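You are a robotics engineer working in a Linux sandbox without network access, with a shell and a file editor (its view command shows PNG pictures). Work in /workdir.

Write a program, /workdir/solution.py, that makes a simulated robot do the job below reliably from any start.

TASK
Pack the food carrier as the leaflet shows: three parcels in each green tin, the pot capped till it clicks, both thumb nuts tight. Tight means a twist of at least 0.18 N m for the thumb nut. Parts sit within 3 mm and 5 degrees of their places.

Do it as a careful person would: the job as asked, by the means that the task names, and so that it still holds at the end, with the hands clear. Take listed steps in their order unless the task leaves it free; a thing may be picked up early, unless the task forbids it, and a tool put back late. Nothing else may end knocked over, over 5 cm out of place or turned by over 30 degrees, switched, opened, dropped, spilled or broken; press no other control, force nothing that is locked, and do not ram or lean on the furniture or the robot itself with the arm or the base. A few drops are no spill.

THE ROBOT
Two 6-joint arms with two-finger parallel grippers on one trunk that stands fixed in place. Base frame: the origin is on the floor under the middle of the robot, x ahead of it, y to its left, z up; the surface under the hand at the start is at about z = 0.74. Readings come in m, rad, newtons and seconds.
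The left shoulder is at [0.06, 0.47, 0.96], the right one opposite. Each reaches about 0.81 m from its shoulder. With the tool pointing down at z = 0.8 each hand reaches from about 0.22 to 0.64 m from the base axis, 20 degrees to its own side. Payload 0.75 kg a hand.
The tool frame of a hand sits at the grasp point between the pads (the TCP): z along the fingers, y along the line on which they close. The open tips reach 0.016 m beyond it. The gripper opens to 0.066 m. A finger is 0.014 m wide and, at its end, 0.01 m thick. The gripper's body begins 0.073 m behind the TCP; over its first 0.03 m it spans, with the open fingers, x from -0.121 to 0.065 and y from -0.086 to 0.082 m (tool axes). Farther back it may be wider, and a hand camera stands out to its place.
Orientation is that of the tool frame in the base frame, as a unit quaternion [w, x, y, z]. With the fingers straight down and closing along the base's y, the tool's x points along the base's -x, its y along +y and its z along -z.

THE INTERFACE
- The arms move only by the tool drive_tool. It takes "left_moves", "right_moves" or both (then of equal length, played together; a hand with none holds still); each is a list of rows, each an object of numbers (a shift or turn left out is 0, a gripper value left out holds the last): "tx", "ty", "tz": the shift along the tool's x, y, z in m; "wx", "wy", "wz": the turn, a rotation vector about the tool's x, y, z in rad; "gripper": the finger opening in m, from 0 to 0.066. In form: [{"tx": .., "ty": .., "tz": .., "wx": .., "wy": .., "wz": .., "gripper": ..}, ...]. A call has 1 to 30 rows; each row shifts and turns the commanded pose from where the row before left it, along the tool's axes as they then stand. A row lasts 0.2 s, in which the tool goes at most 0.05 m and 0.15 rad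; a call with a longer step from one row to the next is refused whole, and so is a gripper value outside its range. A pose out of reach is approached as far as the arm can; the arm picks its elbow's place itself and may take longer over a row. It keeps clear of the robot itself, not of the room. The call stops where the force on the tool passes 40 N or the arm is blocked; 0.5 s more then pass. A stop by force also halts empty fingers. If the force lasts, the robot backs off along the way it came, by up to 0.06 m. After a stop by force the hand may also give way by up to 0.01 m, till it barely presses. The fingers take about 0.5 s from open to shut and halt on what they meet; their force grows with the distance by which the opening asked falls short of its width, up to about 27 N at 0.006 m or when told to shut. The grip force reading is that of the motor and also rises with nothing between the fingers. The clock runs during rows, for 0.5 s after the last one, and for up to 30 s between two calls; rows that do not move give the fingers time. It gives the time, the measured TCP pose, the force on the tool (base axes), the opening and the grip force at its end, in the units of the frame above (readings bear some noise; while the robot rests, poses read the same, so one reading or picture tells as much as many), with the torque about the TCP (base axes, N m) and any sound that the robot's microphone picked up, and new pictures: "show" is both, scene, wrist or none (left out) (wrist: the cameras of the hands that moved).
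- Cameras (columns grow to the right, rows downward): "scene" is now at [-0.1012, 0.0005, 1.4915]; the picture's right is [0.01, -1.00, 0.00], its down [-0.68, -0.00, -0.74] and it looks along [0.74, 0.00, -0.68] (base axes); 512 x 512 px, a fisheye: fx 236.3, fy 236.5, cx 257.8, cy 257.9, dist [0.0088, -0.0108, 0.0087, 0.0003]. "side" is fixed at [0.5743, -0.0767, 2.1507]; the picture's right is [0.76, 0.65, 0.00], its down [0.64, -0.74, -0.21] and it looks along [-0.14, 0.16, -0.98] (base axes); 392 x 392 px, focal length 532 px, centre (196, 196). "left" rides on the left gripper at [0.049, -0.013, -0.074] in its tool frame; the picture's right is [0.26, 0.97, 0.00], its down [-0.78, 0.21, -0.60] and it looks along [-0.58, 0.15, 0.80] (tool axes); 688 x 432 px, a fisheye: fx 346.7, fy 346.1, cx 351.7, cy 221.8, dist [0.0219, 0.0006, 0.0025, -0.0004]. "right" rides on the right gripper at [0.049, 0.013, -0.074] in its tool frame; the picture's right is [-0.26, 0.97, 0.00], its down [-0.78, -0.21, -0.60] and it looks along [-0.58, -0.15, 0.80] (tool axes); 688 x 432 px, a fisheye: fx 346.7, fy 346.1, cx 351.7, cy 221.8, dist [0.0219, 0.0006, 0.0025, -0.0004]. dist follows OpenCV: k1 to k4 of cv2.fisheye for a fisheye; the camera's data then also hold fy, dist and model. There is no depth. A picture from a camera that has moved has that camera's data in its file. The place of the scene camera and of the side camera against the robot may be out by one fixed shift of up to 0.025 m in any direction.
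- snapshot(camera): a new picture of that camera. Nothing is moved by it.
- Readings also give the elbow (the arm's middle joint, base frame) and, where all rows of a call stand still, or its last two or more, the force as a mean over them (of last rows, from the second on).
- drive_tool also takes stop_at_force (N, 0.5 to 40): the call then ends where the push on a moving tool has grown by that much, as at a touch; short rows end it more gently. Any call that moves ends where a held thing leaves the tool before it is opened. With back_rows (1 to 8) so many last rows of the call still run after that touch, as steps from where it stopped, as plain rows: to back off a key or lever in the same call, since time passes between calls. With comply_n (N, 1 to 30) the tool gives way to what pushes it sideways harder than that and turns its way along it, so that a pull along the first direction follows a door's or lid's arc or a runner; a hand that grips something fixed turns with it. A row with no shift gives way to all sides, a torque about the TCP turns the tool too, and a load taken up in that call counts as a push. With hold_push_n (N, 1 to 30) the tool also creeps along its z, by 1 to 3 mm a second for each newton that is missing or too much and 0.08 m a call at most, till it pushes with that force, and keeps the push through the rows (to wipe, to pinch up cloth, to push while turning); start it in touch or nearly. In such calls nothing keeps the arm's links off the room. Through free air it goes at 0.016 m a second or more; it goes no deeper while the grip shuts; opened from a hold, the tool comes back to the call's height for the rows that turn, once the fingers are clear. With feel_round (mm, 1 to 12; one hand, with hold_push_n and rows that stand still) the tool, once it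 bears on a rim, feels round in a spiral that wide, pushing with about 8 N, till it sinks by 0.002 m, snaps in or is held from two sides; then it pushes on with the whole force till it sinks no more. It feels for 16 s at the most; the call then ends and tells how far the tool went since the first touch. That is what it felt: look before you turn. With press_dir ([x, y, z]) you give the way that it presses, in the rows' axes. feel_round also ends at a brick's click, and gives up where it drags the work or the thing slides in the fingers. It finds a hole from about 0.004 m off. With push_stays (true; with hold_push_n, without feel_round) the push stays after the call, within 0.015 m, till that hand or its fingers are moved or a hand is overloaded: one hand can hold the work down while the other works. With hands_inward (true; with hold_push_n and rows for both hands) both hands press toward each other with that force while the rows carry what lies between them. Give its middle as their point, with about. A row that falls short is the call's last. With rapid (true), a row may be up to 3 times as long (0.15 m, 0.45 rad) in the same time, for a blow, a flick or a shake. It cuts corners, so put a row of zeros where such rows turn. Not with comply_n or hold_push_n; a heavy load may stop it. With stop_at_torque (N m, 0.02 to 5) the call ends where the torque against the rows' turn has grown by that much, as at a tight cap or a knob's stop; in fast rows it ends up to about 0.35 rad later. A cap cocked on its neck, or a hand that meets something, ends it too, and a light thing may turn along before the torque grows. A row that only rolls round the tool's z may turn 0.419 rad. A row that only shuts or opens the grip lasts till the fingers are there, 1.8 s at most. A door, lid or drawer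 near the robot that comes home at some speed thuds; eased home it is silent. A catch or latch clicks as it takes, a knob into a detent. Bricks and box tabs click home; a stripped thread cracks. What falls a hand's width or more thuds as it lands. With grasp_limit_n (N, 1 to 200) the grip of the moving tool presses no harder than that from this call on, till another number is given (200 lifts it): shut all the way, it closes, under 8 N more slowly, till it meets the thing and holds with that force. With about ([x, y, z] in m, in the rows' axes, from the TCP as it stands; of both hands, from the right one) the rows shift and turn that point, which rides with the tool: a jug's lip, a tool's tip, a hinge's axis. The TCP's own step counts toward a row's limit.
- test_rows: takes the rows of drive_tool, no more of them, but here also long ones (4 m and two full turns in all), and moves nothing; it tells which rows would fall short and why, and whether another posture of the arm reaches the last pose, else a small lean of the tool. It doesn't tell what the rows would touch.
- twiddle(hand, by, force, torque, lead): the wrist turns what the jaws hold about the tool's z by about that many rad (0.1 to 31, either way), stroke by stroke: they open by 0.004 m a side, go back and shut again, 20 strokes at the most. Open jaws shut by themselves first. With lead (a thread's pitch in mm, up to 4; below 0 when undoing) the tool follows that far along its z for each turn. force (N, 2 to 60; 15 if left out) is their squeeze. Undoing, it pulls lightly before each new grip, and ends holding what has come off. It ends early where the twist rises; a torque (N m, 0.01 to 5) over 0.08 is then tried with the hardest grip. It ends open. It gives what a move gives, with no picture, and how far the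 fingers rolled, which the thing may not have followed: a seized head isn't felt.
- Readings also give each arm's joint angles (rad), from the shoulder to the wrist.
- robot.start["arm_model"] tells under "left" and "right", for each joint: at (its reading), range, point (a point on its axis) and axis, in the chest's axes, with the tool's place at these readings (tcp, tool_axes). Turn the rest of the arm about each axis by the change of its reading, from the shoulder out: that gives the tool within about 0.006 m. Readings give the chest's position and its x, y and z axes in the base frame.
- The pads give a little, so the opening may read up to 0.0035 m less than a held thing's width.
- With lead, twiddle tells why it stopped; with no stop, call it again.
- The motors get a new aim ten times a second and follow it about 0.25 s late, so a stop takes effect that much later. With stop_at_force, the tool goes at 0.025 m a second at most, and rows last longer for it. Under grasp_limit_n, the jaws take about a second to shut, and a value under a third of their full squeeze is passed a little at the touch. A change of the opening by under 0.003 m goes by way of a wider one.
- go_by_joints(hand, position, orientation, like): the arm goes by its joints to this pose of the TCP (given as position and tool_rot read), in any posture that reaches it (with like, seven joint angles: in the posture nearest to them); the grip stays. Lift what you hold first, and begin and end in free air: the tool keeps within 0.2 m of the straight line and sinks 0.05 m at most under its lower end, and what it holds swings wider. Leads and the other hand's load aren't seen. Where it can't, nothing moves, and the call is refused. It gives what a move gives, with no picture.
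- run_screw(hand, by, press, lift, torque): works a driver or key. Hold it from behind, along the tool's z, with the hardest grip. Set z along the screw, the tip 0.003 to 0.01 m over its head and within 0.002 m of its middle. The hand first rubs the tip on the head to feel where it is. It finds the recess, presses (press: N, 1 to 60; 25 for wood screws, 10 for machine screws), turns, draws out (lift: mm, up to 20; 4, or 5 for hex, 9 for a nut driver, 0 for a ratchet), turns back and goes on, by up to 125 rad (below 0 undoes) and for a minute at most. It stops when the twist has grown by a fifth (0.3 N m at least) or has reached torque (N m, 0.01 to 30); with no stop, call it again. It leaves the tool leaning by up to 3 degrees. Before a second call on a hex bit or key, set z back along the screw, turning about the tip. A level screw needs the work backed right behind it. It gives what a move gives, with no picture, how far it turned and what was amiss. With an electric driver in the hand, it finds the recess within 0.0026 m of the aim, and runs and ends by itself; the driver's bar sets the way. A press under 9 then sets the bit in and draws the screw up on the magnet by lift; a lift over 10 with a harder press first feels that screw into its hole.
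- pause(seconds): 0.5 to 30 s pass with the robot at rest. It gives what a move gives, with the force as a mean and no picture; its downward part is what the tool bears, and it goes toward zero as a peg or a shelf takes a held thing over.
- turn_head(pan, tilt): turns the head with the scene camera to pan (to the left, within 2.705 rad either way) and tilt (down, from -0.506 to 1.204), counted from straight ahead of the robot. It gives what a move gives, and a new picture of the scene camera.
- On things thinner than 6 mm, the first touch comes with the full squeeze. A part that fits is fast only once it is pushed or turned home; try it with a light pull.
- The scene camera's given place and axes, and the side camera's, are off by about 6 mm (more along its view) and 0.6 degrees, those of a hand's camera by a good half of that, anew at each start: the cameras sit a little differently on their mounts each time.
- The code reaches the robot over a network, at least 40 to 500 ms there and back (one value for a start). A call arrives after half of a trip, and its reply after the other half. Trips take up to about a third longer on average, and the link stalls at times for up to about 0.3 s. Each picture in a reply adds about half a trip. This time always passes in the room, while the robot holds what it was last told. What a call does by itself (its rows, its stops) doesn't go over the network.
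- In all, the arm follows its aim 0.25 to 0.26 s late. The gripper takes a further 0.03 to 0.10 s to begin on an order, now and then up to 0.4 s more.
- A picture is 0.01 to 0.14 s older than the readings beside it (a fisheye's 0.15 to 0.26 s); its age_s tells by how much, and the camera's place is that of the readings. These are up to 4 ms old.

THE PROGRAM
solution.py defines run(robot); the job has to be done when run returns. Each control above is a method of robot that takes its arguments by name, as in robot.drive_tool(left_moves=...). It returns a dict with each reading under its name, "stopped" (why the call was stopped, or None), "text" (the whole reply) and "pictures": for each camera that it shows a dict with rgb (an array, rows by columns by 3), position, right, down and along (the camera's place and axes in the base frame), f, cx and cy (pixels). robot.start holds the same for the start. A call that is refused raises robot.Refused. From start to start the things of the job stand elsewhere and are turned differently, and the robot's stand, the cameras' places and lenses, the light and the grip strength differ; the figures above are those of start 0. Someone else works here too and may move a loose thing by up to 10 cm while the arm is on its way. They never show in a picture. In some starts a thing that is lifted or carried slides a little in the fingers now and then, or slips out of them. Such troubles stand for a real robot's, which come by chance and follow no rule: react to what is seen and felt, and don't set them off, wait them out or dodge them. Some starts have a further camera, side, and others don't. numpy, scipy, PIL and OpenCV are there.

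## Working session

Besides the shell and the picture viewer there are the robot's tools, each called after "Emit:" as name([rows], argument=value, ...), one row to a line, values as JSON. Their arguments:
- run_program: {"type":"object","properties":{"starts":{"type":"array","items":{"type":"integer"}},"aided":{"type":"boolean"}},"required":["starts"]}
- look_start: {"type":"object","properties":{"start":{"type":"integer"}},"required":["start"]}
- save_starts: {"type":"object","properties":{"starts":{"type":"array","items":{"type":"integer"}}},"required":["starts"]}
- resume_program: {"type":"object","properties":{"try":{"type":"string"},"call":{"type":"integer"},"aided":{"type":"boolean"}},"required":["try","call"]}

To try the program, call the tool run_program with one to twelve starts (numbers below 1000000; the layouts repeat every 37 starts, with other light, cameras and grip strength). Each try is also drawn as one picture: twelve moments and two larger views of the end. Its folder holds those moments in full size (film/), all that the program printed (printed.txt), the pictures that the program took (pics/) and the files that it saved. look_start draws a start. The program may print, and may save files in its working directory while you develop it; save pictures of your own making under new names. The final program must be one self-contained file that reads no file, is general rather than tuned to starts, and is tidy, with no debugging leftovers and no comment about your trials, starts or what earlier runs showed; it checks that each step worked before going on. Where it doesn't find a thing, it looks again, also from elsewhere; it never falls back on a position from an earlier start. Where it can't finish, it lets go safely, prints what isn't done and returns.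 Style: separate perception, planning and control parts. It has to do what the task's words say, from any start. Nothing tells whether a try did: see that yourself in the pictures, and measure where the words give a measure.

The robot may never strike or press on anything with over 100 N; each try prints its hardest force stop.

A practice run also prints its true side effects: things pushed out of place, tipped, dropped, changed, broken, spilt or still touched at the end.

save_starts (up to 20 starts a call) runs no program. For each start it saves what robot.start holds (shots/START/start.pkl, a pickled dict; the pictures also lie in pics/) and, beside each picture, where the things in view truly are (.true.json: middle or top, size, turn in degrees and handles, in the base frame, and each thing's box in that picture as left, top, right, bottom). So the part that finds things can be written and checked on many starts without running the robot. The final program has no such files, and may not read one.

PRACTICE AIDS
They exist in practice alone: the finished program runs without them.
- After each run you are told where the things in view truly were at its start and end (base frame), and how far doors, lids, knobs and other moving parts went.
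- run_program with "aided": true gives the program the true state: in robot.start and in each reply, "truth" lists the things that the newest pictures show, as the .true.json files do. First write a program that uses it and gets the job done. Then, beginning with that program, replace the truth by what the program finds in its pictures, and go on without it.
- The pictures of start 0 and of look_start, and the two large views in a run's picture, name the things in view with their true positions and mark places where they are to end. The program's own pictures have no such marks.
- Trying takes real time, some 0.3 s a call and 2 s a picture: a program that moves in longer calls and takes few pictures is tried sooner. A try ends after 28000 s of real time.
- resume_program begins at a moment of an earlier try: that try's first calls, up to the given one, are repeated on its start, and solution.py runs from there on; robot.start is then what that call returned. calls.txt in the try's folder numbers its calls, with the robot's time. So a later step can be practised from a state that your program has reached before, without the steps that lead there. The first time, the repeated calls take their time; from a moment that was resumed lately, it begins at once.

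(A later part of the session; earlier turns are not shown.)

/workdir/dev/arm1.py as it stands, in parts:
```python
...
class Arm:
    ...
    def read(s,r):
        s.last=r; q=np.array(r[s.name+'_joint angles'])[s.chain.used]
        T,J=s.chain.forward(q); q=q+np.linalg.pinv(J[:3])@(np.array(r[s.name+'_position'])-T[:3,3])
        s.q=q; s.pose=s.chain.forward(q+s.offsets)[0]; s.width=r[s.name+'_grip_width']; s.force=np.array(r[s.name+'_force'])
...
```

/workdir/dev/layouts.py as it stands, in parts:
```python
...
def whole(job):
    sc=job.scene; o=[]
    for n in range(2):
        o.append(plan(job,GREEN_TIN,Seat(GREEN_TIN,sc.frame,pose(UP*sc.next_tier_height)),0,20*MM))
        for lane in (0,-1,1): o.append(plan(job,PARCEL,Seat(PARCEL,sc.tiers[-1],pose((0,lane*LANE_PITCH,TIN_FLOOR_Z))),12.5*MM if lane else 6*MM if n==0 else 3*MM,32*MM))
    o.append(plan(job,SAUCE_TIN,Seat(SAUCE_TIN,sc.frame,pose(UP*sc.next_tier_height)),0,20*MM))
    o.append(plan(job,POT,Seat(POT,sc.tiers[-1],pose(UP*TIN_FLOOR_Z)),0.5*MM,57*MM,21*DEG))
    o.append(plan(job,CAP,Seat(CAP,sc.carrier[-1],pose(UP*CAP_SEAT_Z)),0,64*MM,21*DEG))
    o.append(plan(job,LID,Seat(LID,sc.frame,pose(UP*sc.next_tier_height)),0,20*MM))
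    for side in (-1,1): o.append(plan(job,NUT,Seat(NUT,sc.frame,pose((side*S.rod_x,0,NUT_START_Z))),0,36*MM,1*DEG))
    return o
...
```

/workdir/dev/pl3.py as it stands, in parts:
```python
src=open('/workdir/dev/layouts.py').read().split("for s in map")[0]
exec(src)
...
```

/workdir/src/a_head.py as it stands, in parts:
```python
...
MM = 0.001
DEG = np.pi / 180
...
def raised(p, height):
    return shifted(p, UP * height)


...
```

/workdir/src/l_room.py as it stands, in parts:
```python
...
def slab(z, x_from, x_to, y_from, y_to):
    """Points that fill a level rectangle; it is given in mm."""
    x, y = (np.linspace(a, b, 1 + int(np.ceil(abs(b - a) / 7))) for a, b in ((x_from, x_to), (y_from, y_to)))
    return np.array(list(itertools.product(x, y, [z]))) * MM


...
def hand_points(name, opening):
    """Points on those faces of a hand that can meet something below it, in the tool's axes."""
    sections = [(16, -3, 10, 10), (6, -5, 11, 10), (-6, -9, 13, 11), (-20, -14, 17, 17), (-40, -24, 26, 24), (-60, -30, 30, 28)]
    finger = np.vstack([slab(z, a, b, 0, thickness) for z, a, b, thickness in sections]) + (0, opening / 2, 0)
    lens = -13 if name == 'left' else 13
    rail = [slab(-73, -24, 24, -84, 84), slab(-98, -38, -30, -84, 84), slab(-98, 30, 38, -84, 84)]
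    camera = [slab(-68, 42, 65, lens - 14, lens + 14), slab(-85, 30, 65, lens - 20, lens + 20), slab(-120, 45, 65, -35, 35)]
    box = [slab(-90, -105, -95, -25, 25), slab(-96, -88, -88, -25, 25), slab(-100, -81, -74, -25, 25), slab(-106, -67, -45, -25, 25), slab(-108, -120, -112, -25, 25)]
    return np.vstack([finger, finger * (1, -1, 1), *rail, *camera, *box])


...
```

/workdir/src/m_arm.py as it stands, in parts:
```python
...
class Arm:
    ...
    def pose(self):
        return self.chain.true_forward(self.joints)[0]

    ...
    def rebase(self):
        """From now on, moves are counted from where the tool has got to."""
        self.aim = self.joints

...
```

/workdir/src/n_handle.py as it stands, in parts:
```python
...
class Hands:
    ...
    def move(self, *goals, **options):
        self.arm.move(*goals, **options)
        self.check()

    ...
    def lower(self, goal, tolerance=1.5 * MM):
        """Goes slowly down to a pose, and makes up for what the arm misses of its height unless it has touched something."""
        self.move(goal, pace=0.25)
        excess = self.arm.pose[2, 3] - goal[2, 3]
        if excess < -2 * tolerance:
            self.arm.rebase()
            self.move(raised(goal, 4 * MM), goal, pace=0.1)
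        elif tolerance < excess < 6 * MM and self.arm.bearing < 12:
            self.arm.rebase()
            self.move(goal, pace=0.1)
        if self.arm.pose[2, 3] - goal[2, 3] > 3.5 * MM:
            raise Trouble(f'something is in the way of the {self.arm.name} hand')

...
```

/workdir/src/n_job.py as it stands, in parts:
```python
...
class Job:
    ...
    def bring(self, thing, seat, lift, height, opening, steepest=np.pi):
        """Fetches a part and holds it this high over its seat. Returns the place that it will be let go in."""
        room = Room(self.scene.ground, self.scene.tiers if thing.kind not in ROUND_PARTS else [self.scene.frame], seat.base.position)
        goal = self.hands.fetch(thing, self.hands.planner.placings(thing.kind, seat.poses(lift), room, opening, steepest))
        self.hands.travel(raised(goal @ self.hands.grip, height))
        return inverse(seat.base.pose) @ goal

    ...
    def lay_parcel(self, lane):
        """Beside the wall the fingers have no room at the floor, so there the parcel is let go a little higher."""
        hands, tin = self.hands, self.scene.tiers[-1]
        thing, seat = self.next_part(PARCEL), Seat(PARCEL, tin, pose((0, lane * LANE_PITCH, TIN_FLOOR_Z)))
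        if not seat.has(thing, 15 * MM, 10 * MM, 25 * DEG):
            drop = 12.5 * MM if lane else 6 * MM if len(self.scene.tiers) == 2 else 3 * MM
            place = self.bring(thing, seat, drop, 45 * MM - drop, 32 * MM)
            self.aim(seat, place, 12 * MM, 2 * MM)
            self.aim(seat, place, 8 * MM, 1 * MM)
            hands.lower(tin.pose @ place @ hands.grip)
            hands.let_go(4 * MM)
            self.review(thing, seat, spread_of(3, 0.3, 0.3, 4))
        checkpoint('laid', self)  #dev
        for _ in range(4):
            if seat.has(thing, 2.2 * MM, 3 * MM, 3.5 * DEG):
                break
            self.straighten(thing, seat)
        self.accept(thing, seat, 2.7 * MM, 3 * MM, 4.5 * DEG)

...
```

```bash
cd /workdir && cat src/f_detect.py src/g_chart.py src/g_ground.py src/g_track.py
```

```text
# ======================================================================================
# Perception: finding the parts
# ======================================================================================

def shades(colours):
    """Brightness, and how red against green and how yellow against blue a colour is."""
    red, green, blue = np.moveaxis(colours, -1, 0)
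    bright = (red + green + blue) / 3 + 1e-3
    return bright, (red - green) / bright, ((red + green) / 2 - blue) / bright


def is_mint(bright, red, yellow):
    return (red < -0.04) & (yellow > -0.02) & (yellow < 0.25) & (bright > 0.45) & (bright < 1.3)


def is_pale_mint(bright, red, yellow):
    return (red < -0.025) & (yellow > -0.02) & (yellow < 0.2) & (bright > 1.12)


def is_golden(bright, red, yellow):
    return (yellow > 0.3) & (red > 0.0) & (red < 0.7 * yellow)


def is_brass(bright, red, yellow):
    return (yellow > np.where(bright > 1.3, 0.13, 0.4)) & (red > -0.03) & (red < 0.66 * yellow)


def is_steel(bright, red, yellow):
    return ((bright > 1.3) | (red > 0.025)) & (bright > 0.7) & (red > -0.02) & (red < 0.12) & (np.abs(yellow) < 0.16)


def is_leaf(bright, red, yellow):
    return (yellow > 0.19) & (red < 0.03) & (red > -0.6 * yellow) & (bright > 0.17)


def is_red(bright, red, yellow):
    return (red > 0.14) & (yellow < red)


@dataclass(frozen=True)
class Kind:
    """A kind of part. From above it shows as a patch of its colour, of this half length and width, at this height."""
    name: str
    outline: object
    has_colour: object
    half_size: tuple
    level: float
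    height: float
    yaw_marks: tuple = ()

    @property
    def spread(self):
        return ON_TABLE if self.yaw_marks else ON_TABLE_OR_TRAY


EARS = ('ear', 'hole')
FRAME = Kind('frame', frame_outline, is_steel, (70 * MM,), 3 * MM, 138 * MM, ('tab',))
GREEN_TIN = Kind('green tin', ribbed_tin_outline, is_mint, (63.5 * MM,), 36 * MM, 38 * MM, EARS)
SAUCE_TIN = Kind('yellow tin', tin_outline, is_golden, (63.5 * MM,), 36 * MM, 38 * MM, EARS)
LID = Kind('lid', lid_outline, is_pale_mint, (63 * MM,), 8 * MM, 44 * MM, EARS)
PARCEL = Kind('parcel', parcel_outline, is_leaf, (33 * MM, 15.5 * MM), 10 * MM, 17 * MM)
POT = Kind('pot', pot_outline, is_red, (22 * MM,), 24 * MM, 26 * MM)
CAP = Kind('cap', cap_outline, is_red, (28 * MM,), 8 * MM, 10 * MM)
NUT = Kind('thumb nut', nut_outline, is_brass, (14 * MM,), 12 * MM, 16 * MM)
TINS = (GREEN_TIN, SAUCE_TIN)
ROUND_PARTS = (FRAME, *TINS, LID)
KINDS = ROUND_PARTS + (PARCEL, POT, CAP, NUT)

WORK_AREA = np.array([(0.12, -0.6), (0.82, 0.8)])


class PlanView:
    """A picture as a camera in the same place would take it looking straight down."""

    WIDEST, CELL = 1.5, 1 / 110

    def __init__(self, picture):
        self.eye = picture.eye[:3, 3]
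        x, y = np.mgrid[-self.WIDEST:self.WIDEST:self.CELL, -self.WIDEST:self.WIDEST:self.CELL].astype(np.float32)
        self.rays = np.stack([x, y, 0 * x - 1], -1)
        colours, clear = picture.sample(picture.project(self.eye + self.rays))
        spots = self.spots(TABLE_Z)[..., :2]
        self.clear = clear & (np.hypot(x, y) < self.WIDEST) & (spots > WORK_AREA[0]).all(2) & (spots < WORK_AREA[1]).all(2)
        self.shades = shades(colours.astype(np.float32))

    def spots(self, z):
        return self.eye + self.rays * (self.eye[2] - z)

    def kernels(self, kind, z, yaw):
        """Masks for the inner margin of a kind's patch and for the band round it."""
        cell = self.CELL * (self.eye[2] - z)
        cells = int((max(kind.half_size) + 10 * MM) / cell)
        x, y = np.mgrid[-cells:cells + 1, -cells:cells + 1] * cell
        if len(kind.half_size) == 1:
            outside = np.hypot(x, y) - kind.half_size[0]
        else:
            along, across = x * np.cos(yaw) + y * np.sin(yaw), y * np.cos(yaw) - x * np.sin(yaw)
            outside = np.maximum(np.abs(along) - kind.half_size[0], np.abs(across) - kind.half_size[1])
        masks = (outside < -1 * MM) & (outside > -15 * MM), (outside > 1 * MM) & (outside < 7 * MM)
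        return [(mask / mask.sum()).astype(np.float32) for mask in masks]

    def patches(self, kind, foot=TABLE_Z, least=0.5):
        """The poses at which a patch of this kind's colour and shape shows, best first."""
        z = foot + kind.level
        coloured = kind.has_colour(*self.shades) & self.clear
        if coloured.sum() < 20:
            return []
        layers = np.array([coloured, self.clear], np.float32)
        yaws = [0.0] if len(kind.half_size) == 1 else np.arange(0, np.pi, 15 * DEG)
        scores = []
        for yaw in yaws:
            inner, band = (fftconvolve(layers, kernel[None], 'same', axes=(1, 2)) for kernel in self.kernels(kind, z, yaw))
            scores.append(inner[0] / np.maximum(inner[1], 0.6) - band[0] / np.maximum(band[1], 0.3))
        best, spots, found = np.max(scores, 0), self.spots(z), []
        while best.max() > least and len(found) < 10:
            cell = np.unravel_index(np.argmax(best), best.shape)
            found.append(upright(*spots[cell][:2], foot, yaws[int(np.argmax([score[cell] for score in scores]))]))
            best[np.linalg.norm(spots - spots[cell], axis=2) < 1.8 * min(kind.half_size)] = 0
        return found


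def detect(picture, kinds, spread=None, foot=TABLE_Z):
    """Sightings of all things of these kinds whose outline fits the picture."""
    view, found = PlanView(picture), []
    for kind in kinds:
        for guess in view.patches(kind, foot):
            sighting = Sighting(picture, Thing(kind, guess, ON_TABLE if spread is None else spread), ('rim',))
            fit([sighting], [sighting.thing], (12, 8, 5, 3) if kind.yaw_marks else (6, 4, 3))
            of_all, of_visible = sighting.support(within=1.5 if kind.yaw_marks else 2.5)
            if of_all > 0.45 and of_visible > 0.65:
                sighting.middle = picture.project(sighting.thing.position + UP * kind.level)
                found.append(sighting)
    return found


# ======================================================================================
# Perception: the survey, which calibrates the arms and lists the parts
# ======================================================================================

def middle_of(sighting):
    return sighting.picture.on_plane(sighting.middle, TABLE_Z + sighting.thing.kind.level)


def attach(members):
    """Makes these sightings show one and the same thing, which lies where they see it."""
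    first = members[0].thing
    thing = Thing(first.kind, upright(*np.mean([middle_of(m) for m in members], 0)[:2], TABLE_Z, yaw_of(first.pose)), first.kind.spread)
    for member in members:
        if abs(wrapped(yaw_of(member.thing.pose) - yaw_of(thing.pose))) > np.pi / 2:
            member.points = member.points * (-1, -1, 1)
        member.thing = thing


def best_pairing(sightings, groups):
    """Pairs new sightings with known things, by the small shift and turn of the picture that pairs the most."""
    if not sightings or not groups:
        return {}
    new, known = np.array([middle_of(s) for s in sightings]), np.array([group[0].thing.position for group in groups])
    alike = np.array([[s.thing.kind is group[0].thing.kind for group in groups] for s in sightings])
    best, pairs = 0.0, {}
    for i, j in zip(*np.nonzero(alike & (flat_distance(new[:, None], known) < 70 * MM))):
        for yaw in np.arange(-9, 10, 3) * DEG:
            moved = (new - new[i]) @ turn(UP * yaw).T + known[j]
            gaps = np.where(alike, flat_distance(moved[:, None], known), 1.0) / (10 * MM + 0.06 * flat_distance(new, new[i]))[:, None]
            score = np.maximum(1 - gaps.min(1) ** 2, 0).sum() - flat_distance(new[i], known[j]) / (80 * MM) - abs(yaw)
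            if score > best:
                best, pairs = score, {k: int(gaps[k].argmin()) for k in range(len(new)) if gaps[k].min() < 1}
    return pairs


class Survey:
    """Pictures of the untouched table. Things that show in several of them tell where the cameras truly were."""

    def __init__(self, cameras):
        self.cameras, self.pictures, self.fingers, self.groups = cameras, [], [], []

    def add(self, picture):
        self.pictures.append(picture)
        self.fingers.append(Sighting(picture))
        own = [sighting for sighting in self.fingers if sighting.picture.camera is picture.camera]
        fit(own, [picture.camera.mount], (40, 30, 20, 10, 5, 3))
        sightings = detect(picture, KINDS, ROUGHLY_ON_TABLE)
        pairs = best_pairing(sightings, self.groups)
        for k, sighting in enumerate(sightings):
            if k in pairs:
                self.groups[pairs[k]].append(sighting)
            else:
                self.groups.append([sighting])
        self._calibrate((20, 6, 2))
        self._regroup(10 * MM)

    def _calibrate(self, tolerances):
        for group in self.groups:
            attach(group)
        shared = [group for group in self.groups if len(group) > 1 or group[0].thing.kind in ROUND_PARTS]
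        sightings, free = sum(shared, []), [group[0].thing for group in shared] + self._arm_estimates()
        for tolerance in tolerances:
            adjust(sightings, free, tolerance)

    def _arm_estimates(self):
        return [estimate for camera in self.cameras for estimate in (camera.chain.offsets, camera.chain.base)]

    def _regroup(self, gate):
        groups = []
        for sighting in sum(self.groups, []):
            near = [group for group in groups if group[0].thing.kind is sighting.thing.kind
                    and flat_distance(middle_of(group[0]), middle_of(sighting)) < gate]
            if near:
                near[0].append(sighting)
            else:
                groups.append([sighting])
        self.groups = groups
        for group in groups:
            attach(group)

    def settle(self):
        """Checks each find against all pictures, refines everything together and returns the things that hold."""
        self._calibrate((4, 2))
        judged = []
        for group in self.groups:
            thing = group[0].thing
            fit(group, [thing], (4, 3))
            sightings = [Sighting(picture, thing, ('rim',)) for picture in self.pictures if picture.looks_down_on(thing.position)]
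            verdicts = [sighting.verdict() for sighting in sightings]
            judged.append((sum(verdicts), thing, [sighting for sighting, verdict in zip(sightings, verdicts) if verdict > 0]))
        things, sightings = [], []
        for votes, thing, showing in sorted(judged, key=lambda entry: -entry[0]):
            if votes > 1 and all(flat_distance(thing.position, other.position) > 0.8 * (min(thing.kind.half_size) + min(other.kind.half_size))
                                 for other in things):
                thing.votes = votes  #dev
                things.append(thing)
                sightings += showing
        free = things + self._arm_estimates() + [camera.mount for camera in self.cameras] + [picture.wobble for picture in self.pictures]
        fit(sightings + self.fingers, free, (4, 3))
        for thing in things:
            if thing.kind.yaw_marks:
                pictures = [sighting.picture for sighting in sightings if sighting.thing is thing]
                find_yaw(thing, pictures)
                for sighting in sightings:
                    if sighting.thing is thing:
                        sighting.names = None
        fit(sightings + self.fingers, free, (4, 3))
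        return things


# ======================================================================================
# Perception: the bare table, the tray and the leaflet
# ======================================================================================

class Ground:
    """Where the table is bare, and where the tray and the leaflet stand."""

    CELL = 4 * MM

    def __init__(self, pictures, things):
        (left, near), (right, far) = WORK_AREA
        x, y = np.mgrid[left:right:self.CELL, near:far:self.CELL]
        self.spots = np.stack([x, y, 0 * x + TABLE_Z], -1)
        bare, seen = np.zeros((2,) + x.shape)
        for picture in pictures:
            colours, clear = picture.sample(picture.project(self.spots))
            way = self.spots - picture.eye[:3, 3]
            weight = clear * np.clip(2 + np.hypot(way[..., 0], way[..., 1]) / way[..., 2], 0, 1)
            bright, red, yellow = shades(colours)
            bare += weight * ((bright > 0.6) & (bright < min(1.25, 245 / picture.white.max())) & (np.abs(red) < 0.05) & (np.abs(yellow) < 0.08))
            seen += weight
        self.bare = bare / (seen + 0.05)
        self.leaflet = self._match(self._leaflet_pattern, np.arange(-6, 7, 2) * DEG)
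        self.tray = self._match(self._tray_pattern, np.arange(0, 180, 3) * DEG)
        self.flat = self._flat_ground(things)

    @staticmethod
    def _leaflet_pattern(x, y):
        beside = np.abs(y) - LEAFLET_HALF_WIDTH
        before = (x < 0) & (x > -16 * MM) & (beside < 0)
        flanks = (x > 0) & (x < 40 * MM) & (beside > 0) & (beside < 24 * MM)
        return (x > 0) & (x < 40 * MM) & (beside < 0), before / before.sum() + flanks / flanks.sum()

    @staticmethod
    def _tray_pattern(x, y):
        outside = np.maximum(np.abs(x) - TRAY_HALF_SIZE[0], np.abs(y) - TRAY_HALF_SIZE[1])
        return (outside < 0) & (outside > -20 * MM), (outside > 0) & (outside < 12 * MM)

    def _match(self, pattern, yaws):
        """The pose at which a pattern's inside is covered and its outside is bare."""
        x, y = np.mgrid[-60:61, -60:61] * -self.CELL
        best = (-np.inf, None)
        for yaw in yaws:
            inside, outside = pattern(x * np.cos(yaw) + y * np.sin(yaw), y * np.cos(yaw) - x * np.sin(yaw))
            score = fftconvolve(self.bare, outside / outside.sum() - inside / inside.sum(), 'same')
            if score.max() > best[0]:
                best = (score.max(), upright(*self.spots.reshape(-1, 3)[score.argmax()], yaw))
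        self.scores = getattr(self, 'scores', []) + [round(float(best[0]), 2)]  #dev
        return best[1]

    def behind_leaflet(self, points):
        x, y, _ = np.moveaxis(apply(inverse(self.leaflet), points), -1, 0)
        return (x > 0) & (np.abs(y) < LEAFLET_HALF_WIDTH + 0.4 * np.maximum(x - 40 * MM, 0))

    def inside_tray(self, points):
        """How far these points lie within the tray's outer edge."""
        return (TRAY_HALF_SIZE - np.abs(apply(inverse(self.tray), points)[..., :2])).min(-1)

    def level(self, points):
        return np.where(self.inside_tray(points) > 0, TRAY_FLOOR_Z, TABLE_Z)

    def _flat_ground(self, things):
        """Where there is nothing but the table or the tray's floor, once these things are out of the way."""
        flat = self.bare > 0.4
        for thing in things:
            flat |= flat_distance(self.spots, thing.position) < max(thing.kind.half_size) + 0.5 * min(thing.kind.height, 40 * MM) + 8 * MM
        inside = self.inside_tray(self.spots)
        flat = ((flat & (inside < -4 * MM)) | (inside > 12 * MM)) & ~self.behind_leaflet(self.spots)
        return cv2.medianBlur(flat.astype(np.uint8), 3)

    def is_flat(self, points):
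        cells = np.rint((points[..., :2] - WORK_AREA[0]) / self.CELL).astype(int).clip(0, np.array(self.flat.shape) - 1)
        return self.flat[cells[..., 0], cells[..., 1]] > 0

    def free_spots(self, radius):
        """Spots with so much flat ground round them."""
        roomy = cv2.distanceTransform(np.pad(self.flat, 1), cv2.DIST_L2, 5)[1:-1, 1:-1] * self.CELL > radius
        spots = self.spots[::3, ::3][roomy[::3, ::3]]
        spots[:, 2] = self.level(spots)
        return spots


# ======================================================================================
# Perception: following the parts
# ======================================================================================

NEEDED = {FRAME: 1, GREEN_TIN: 2, SAUCE_TIN: 1, LID: 1, PARCEL: 6, POT: 1, CAP: 1, NUT: 2}


def spread_of(shift, lift, tilt, yaw):
    """How far a thing may be from where it is expected: shifts in mm, turns in degrees."""
    return np.array([shift * MM, shift * MM, lift * MM, tilt * DEG, tilt * DEG, yaw * DEG])


def refit(picture, things, spread, pivot=None, shown=None, reaches=(12, 6, 3, 3), least=0.4, rough=()):
    """Fits things that move as one to a picture of the shown ones. Returns how well the first of those fits; at 0, nothing has changed."""
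    shown = shown or things
    group = Group(things, shown[0].position if pivot is None else pivot, spread)
    if rough:
        fit([Sighting(picture, shown[0], ('rim', 'rim outside'), group)], [group], rough)
    sightings = [Sighting(picture, thing, ('tip',) if thing.kind is FRAME and k else None, group) for k, thing in enumerate(shown)]
    fit(sightings, [group], reaches)
    of_all, of_visible = sightings[0].support(within=max(2.5, picture.size_of(1.2 * MM, shown[0].position)))
    note_fit(*sightings)  #dev
    note('  fit', shown[0].kind.name, md(group.error()), 'support', of_all, of_visible)  #dev
    if of_all > least and of_visible > 0.5:
        return sightings[0].quality()
    group.move(difference(group.expected, group.pose))
    return 0.0


# Ever larger ways in which a held thing may have slid, each with the pixels over which its edges are first sought.
SLIDES = [(spread_of(0.5, 0.5, 0.4, 0.5), ()), (spread_of(1, 1.5, 0.5, 3), (16, 8)), (spread_of(1, 2, 4, 4), (24, 12, 6)),
          (spread_of(3, 6, 12, 12), (60, 40, 24, 12, 6))]


def refit_held(picture, thing, pad):
    """Fits a thing that is held at the pad to a picture. A larger slide is believed only if it fits clearly better."""
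    expected, best = thing.pose, 0.0
    for spread, rough in SLIDES:
        trial = Thing(thing.kind, expected)
        quality = refit(picture, [trial], spread, pad, reaches=(5, 3, 3), least=0.12, rough=rough)
        note('    slide', float(quality))  #dev
        if quality > 1.2 * best:
            thing.pose, best = trial.pose, quality
    return best > 0


class Scene:
    """What is known of the table: the ground, the loose parts, and the carrier, which is the frame with all that is packed."""

    def __init__(self):
        self.ground, self.loose, self.carrier = None, [], []

    @property
    def things(self):
        return self.loose + self.carrier

    @property
    def frame(self):
        return self.carrier[0]

    @property
    def tiers(self):
        return [thing for thing in self.carrier if thing.kind in ROUND_PARTS]

    @property
    def next_tier_height(self):
        return FIRST_TIER_Z + TIER_HEIGHT * (len(self.tiers) - 1)

    def chart(self, survey):
        things = survey.settle()
        self.ground = Ground(survey.pictures, things)
        note('found', [(t.kind.name, t.votes) for t in things])  #dev
        for kind, count in NEEDED.items():
            self.loose += [thing for thing in things if thing.kind is kind and not self.ground.behind_leaflet(thing.position)][:count]
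        for thing in self.loose:
            if thing.kind not in ROUND_PARTS:
                thing.pose = at_height(thing.pose, self.ground.level(thing.position))

    def pack(self, thing):
        self.loose.remove(thing)
        self.carrier.append(thing)

    def level(self, kind, point):
        """The height at which a thing of this kind would lie at this spot."""
        if self.carrier:
            foot, top = self.frame.position[2], self.carrier[-1]
            if kind in ROUND_PARTS and flat_distance(point, self.frame.position) < 20 * MM:
                return foot + self.next_tier_height
            if kind is NUT and flat_distance(point, apply(self.frame.pose, RODS)).min() < 12 * MM:
                return foot + (NUT_SEAT_Z + NUT_START_Z) / 2
            if kind is CAP and top.kind is POT and flat_distance(point, top.position) < 25 * MM:
                return top.position[2] + CAP_SEAT_Z
        floors = [thing.position[2] + (S.lid_top_z if thing.kind is LID else TIN_FLOOR_Z) for thing in self.things
                  if thing.kind in ROUND_PARTS and kind not in ROUND_PARTS and flat_distance(point, thing.position) < S.bead_r]
        return max([TABLE_Z if kind in ROUND_PARTS else float(self.ground.level(point)), *floors])

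    def discover(self, picture, kind, near):
        """The unknown thing of this kind that the picture shows nearest to a point, or None."""
        found = []
        for foot in {TABLE_Z, self.level(kind, near)}:
            for sighting in detect(picture, [kind], ROUGHLY_ON_TABLE, foot):
                spot = picture.on_plane(sighting.middle, sighting.thing.position[2] + kind.level)
                level = self.level(kind, spot)
                spot = picture.on_plane(sighting.middle, level + kind.level)
                thing = Thing(kind, upright(*spot[:2], level, yaw_of(sighting.thing.pose)))
                known = any(np.linalg.norm(other.position - thing.position) < 15 * MM for other in self.things
                            if other.kind is kind or {other.kind, kind} == {POT, CAP} and other in self.loose)
                if not known and not self.ground.behind_leaflet(spot):
                    found.append(thing)
        for thing in sorted(found, key=lambda thing: flat_distance(thing.position, near)):
            if kind.yaw_marks:
                find_yaw(thing, [picture])
            if refit(picture, [thing], spread_of(3, 0.5, 0.2, 5), reaches=(6, 3, 3)):
                return thing
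        return None

    def has_moved(self, picture):
        """Whether a picture that shows a part of the carrier proves that it has gone. Else its pose is refined."""
        shown = self.tiers[-1:] + self.tiers[:-1][:1]
        if refit(picture, self.carrier, spread_of(1, 0.1, 0.01, 0.01), shown=shown, least=0.08, reaches=(6, 3, 3)):
            return False
        sighting = Sighting(picture, shown[0], ('rim',))
        sighting.measure(4)
        return sighting.visible.mean() > 0.3 and sighting.support(within=3)[1] < 0.25

    def follow_carrier(self, picture):
        """Whether the picture shows the carrier from above. Its pose is brought up to date."""
        covers = [thing for thing in self.loose if thing.kind in ROUND_PARTS and flat_distance(thing.position, self.frame.position) < 20 * MM]
        things, tiers = self.carrier + covers, self.tiers + covers
        top, shown = tiers[-1], tiers[-1:] + tiers[:-1][:1]
        if refit(picture, things, spread_of(3, 0.1, 0.02, 2), shown=shown):
            return True
        for sighting in detect(picture, [top.kind], foot=top.position[2]):
            if flat_distance(sighting.thing.position, top.position) < 0.12:
                find_yaw(sighting.thing, [picture])
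                turned = wrapped(yaw_of(sighting.thing.pose) - yaw_of(top.pose), np.pi)
                Group(things, top.position, None).move(np.r_[(sighting.thing.position - top.position)[:2], 0, 0, 0, turned])
                return refit(picture, things, spread_of(3, 0.1, 0.02, 2), shown=shown)
        return False

    def follow_rods(self, picture):
        """Corrects the carrier's pose by the tips of its rods alone."""
        group = Group(self.carrier, self.frame.position, spread_of(1, 0.1, 0.01, 0.7))
        sighting = Sighting(picture, self.frame, ('tip',), group)
        fit([sighting], [group], (4, 3, 3))
        note_fit(sighting)  #dev
        note('  rods', md(group.error()), sighting.support('tip'))  #dev
```

```bash
cd /workdir && python3 - <<'E'
import re
def sub(f,a,b):
    s=open(f).read(); assert s.count(a)==1,(f,a,s.count(a)); open(f,'w').write(s.replace(a,b))
sub('src/l_room.py',"""    rail = [slab(-73, -24, 24, -84, 84), slab(-98, -38, -30, -84, 84), slab(-98, 30, 38, -84, 84)]
""","""    rail = [slab(-73, -24, 24, -84, 84), *(slab(z, side * x, side * x, -84, 84) for z, x in ((-79, 28), (-86, 31), (-93, 34), (-98, 38)) for side in (-1, 1))]
""")
sub('src/l_room.py',"slab(-100, -81, -74, -25, 25), slab(-106, -67, -45, -25, 25)","slab(-98, -81, -45, -25, 25)")
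sub('src/n_job.py',"place = self.bring(thing, seat, drop, 45 * MM - drop, 32 * MM)","place = self.bring(thing, seat, drop, 45 * MM - drop, 32 * MM, 11 * DEG)")
sub('dev/layouts.py',"12.5*MM if lane else 6*MM if n==0 else 3*MM,32*MM))","12.5*MM if lane else 6*MM if n==0 else 3*MM,32*MM,11*DEG))")
sub('src/n_handle.py',"""        self.move(goal, pace=0.25)
        excess = self.arm.pose[2, 3] - goal[2, 3]
        if excess < -2 * tolerance:
            self.arm.rebase()
            self.move(raised(goal, 4 * MM), goal, pace=0.1)
        elif tolerance < excess < 6 * MM and self.arm.bearing < 12:
            self.arm.rebase()
            self.move(goal, pace=0.1)
        if self.arm.pose[2, 3] - goal[2, 3] > 3.5 * MM:
""","""        self.move(goal, pace=0.25)
        for _ in range(3):
            excess = self.arm.pose[2, 3] - goal[2, 3]
            if -2 * tolerance < excess < tolerance or excess > 0 and self.arm.bearing > 12:
                break
            self.arm.rebase()
            self.move(*([raised(goal, 4 * MM)] if excess < 0 else []), goal, pace=0.1)
        if self.arm.pose[2, 3] - goal[2, 3] > 3.5 * MM:
""")
E
./bx.sh; cat dev/env.py; sed -n '/^32[0-9] /p;/^33[0-2] /p' runs/025_start11/notes.txt | cut -c1-200
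```

```text
# loads the whole program offline
import glob,sys
__name__='prog'
for f in ['src/a_head.py','src/b_dims.py','src/k_chain.py','src/c_pictures.py','src/d_outlines.py','src/e_fit.py','src/f_detect.py']+sorted(glob.glob('/workdir/src/g_*.py'))+sorted(glob.glob('/workdir/src/[lmn]_*.py'))+['dev/hooks.py']:
    import types; sys.modules.setdefault('prog',types.ModuleType('prog'))
    exec(compile(open(f if f[0]=='/' else '/workdir/'+f).read(),f,'exec'))
def run_data(run):
    r,s=run.split('_'); D=pickle.load(open(f'/workdir/runs/{int(r):03d}_start{s}/log.pkl','rb')); return D
def job_at(D,call=None):
    k=max(D['saves']) if call is None else max([c for c in D['saves'] if c<=call] or [min(D['saves'])]); return thawed(D['saves'][k][1])
def pic(D,job,i):
    p=min(D['pics'],key=lambda p:abs(p['i']-i)); P=Picture(getattr(job,'hands',job).arms[p['h']].camera,cv2.imdecode(np.frombuffer(p['jpg'],np.uint8),1),p['joints'],p['opening']); P.i=p['i']; P.marks=[]; P.state=p.get('state'); return P
def truth_at(D,i): return D['log'][i-D['base']][2].get('truth')
def sheet(ims,cols,name='a',sc=1):
    ims=list(ims); H=max(i.shape[0] for i in ims);W=max(i.shape[1] for i in ims)
    ims=[np.pad(i,((0,H-i.shape[0]),(0,W-i.shape[1]),(0,0))) for i in ims]
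    while len(ims)%cols: ims.append(ims[0]*0)
    cv2.imwrite(f'/workdir/v/{name}.png',cv2.resize(np.vstack([np.hstack(ims[i:i+cols]) for i in range(0,len(ims),cols)]),None,fx=sc,fy=sc,interpolation=cv2.INTER_AREA))
def rect(P,placed,z,hx,hy,cell):
    x,y=np.mgrid[-hx:hx:cell,-hy:hy:cell]; c,_=P.sample(P.project(apply(placed,np.stack([x,y,0*x+z],-1)))); return np.clip(c*125,0,255).astype(np.uint8)[...,::-1].copy()
def shown(P,sc=1,crop=None):
    im=np.clip(P.rgb/P.white*125,0,255).astype(np.uint8)[...,::-1]; x0,y0,x1,y1=crop or (0,0,688,432); im=cv2.resize(np.ascontiguousarray(im[y0:y1,x0:x1]),None,fx=sc,fy=sc,interpolation=cv2.INTER_CUBIC if sc>1 else cv2.INTER_AREA)
    for uv,ok,vis in P.marks:
        for u,o,v in zip(uv,ok,vis):
            if np.abs(u).max()<3000: cv2.circle(im,tuple(int(z) for z in (u-(x0,y0)+.5)*sc*4-2),5,(0,255,0) if o else (0,0,255) if v else (255,120,0),-1,shift=2)
    cv2.putText(im,str(P.i),(4,14),0,.5,(255,0,255)); return im
320 test ok
321   l p [411.2  52.4 929.1] e [ 46.8 101.  105.2   1.1   2.2  23.1] F [-9.6 13.5 -0.7] w 65.90 
322   l p [366.4 -43.3 812.7] e [  2.    5.3 -11.2   1.4  -0.1   0.2] F [ 0.3 -0.9  4.2] w 65.90 
323   fit parcel [ 1.3  1.2  0.3 -0.   0.   0.2] support 1.00 1.00
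323 seen parcel [373.1 -47.5 744.3] yaw -0.5 tilt 0.0 err [ 4.1 -5.5 -0.2] yaw -0.5 truetilt 0
324   l p [365.7 -46.6 784.5] e [-0.   0.8 -0.6  0.5 -0.   0. ] F [ 1.5 -2.4  3.8] w 41.60 
325   fit parcel [-0.4  0.3  0.4 -0.   0.   0. ] support 1.00 1.00
325 near parcel [372.7 -47.2 744.7] yaw -0.5 tilt 0.0 err [ 3.7 -5.2  0.2] yaw -0.5 truetilt 0
326   l p [365.6 -46.3 760.1] e [ 0.3  0.8 -4.4  0.1 -0.  -0.2] F [  5.5 -13.    3.6] w 41.60 
327   l p [367.1 -51.3 771.9] e [ 1.7 -4.2  7.4 -1.1 -0.1 -0. ] F [-2.9  5.2  4.2] w 41.60 
327 TROUBLE something is in the way of the left hand
328   l p [367.1 -51.2 771.7] e [ 1.7 -4.1  7.2 -1.1 -0.1  0. ] F [-3.   5.1  4.3] w 41.60 
329   l p [367.1 -48.7 817.8] e [ 0.1  2.5 -3.9  1.   0.2  0.2] F [ 1.7 -2.6 -7.4] w 41.60 
330 test ok
331 test ok
332 test ok
```

```bash
cd /workdir && export OMP_NUM_THREADS=1 OPENBLAS_NUM_THREADS=1; ls shots | tr '\n' ' '; (python3 dev/layouts.py $(seq 0 18) > /tmp/l1.txt &  python3 dev/layouts.py $(seq 19 36) > /tmp/l2.txt; wait); cat /tmp/l1.txt /tmp/l2.txt
```

```text
0 1 10 11 12 13 14 15 16 17 18 19 2 20 21 22 23 24 25 26 27 28 29 3 30 31 32 33 34 35 36 37 38 39 4 5 6 7 8 9 0 2s 
1 2s 
2 2s par:PULLr120^30r7D4 lid:l10^41D0
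3 2s thu:r10^40D4
4 2s lid:D9^41
5 2s thu:r9^35D3
6 3s par:l15!D2 par:PULLr100^25r6D3
7 2s par:l8^35D3
8 2s lid:D4^31
9 3s par:l13^32D3 lid:r8^31D1 thu:r16!l4D1 thu:r17!l7D4
10 2s par:r9^35D3 par:PULLr120^40r8D3 thu:r8^30D3
11 3s lid:D9^41 thu:r18!l7D3 thu:r18!l8D3
12 2s lid:D4^31
13 3s par:PULLr100^25r6D3
14 2s 
15 3s par:PULLr160^40r4D0 par:PULLr140^35r6D3 thu:r8^30D3
16 2s 
17 2s 
18 3s thu:l8^30D4
19 2s 
20 2s 
21 2s 
22 2s lid:D7^40
23 2s par:PULLr140^40r12D3 thu:r8^30D3 thu:r9^35D3
24 2s par:r8^30D3 thu:r7^30D2
25 2s lid:r8^40D1
26 2s 
27 2s lid:D7^40
28 1s lid:r8^35D2
29 2s thu:r8^30D3
30 2s 
31 2s 
32 2s lid:l10^41D0 thu:r10^35D4
33 2s 
34 2s lid:l9^44D0 thu:r8^30D3
35 3s 
36 2s 
```

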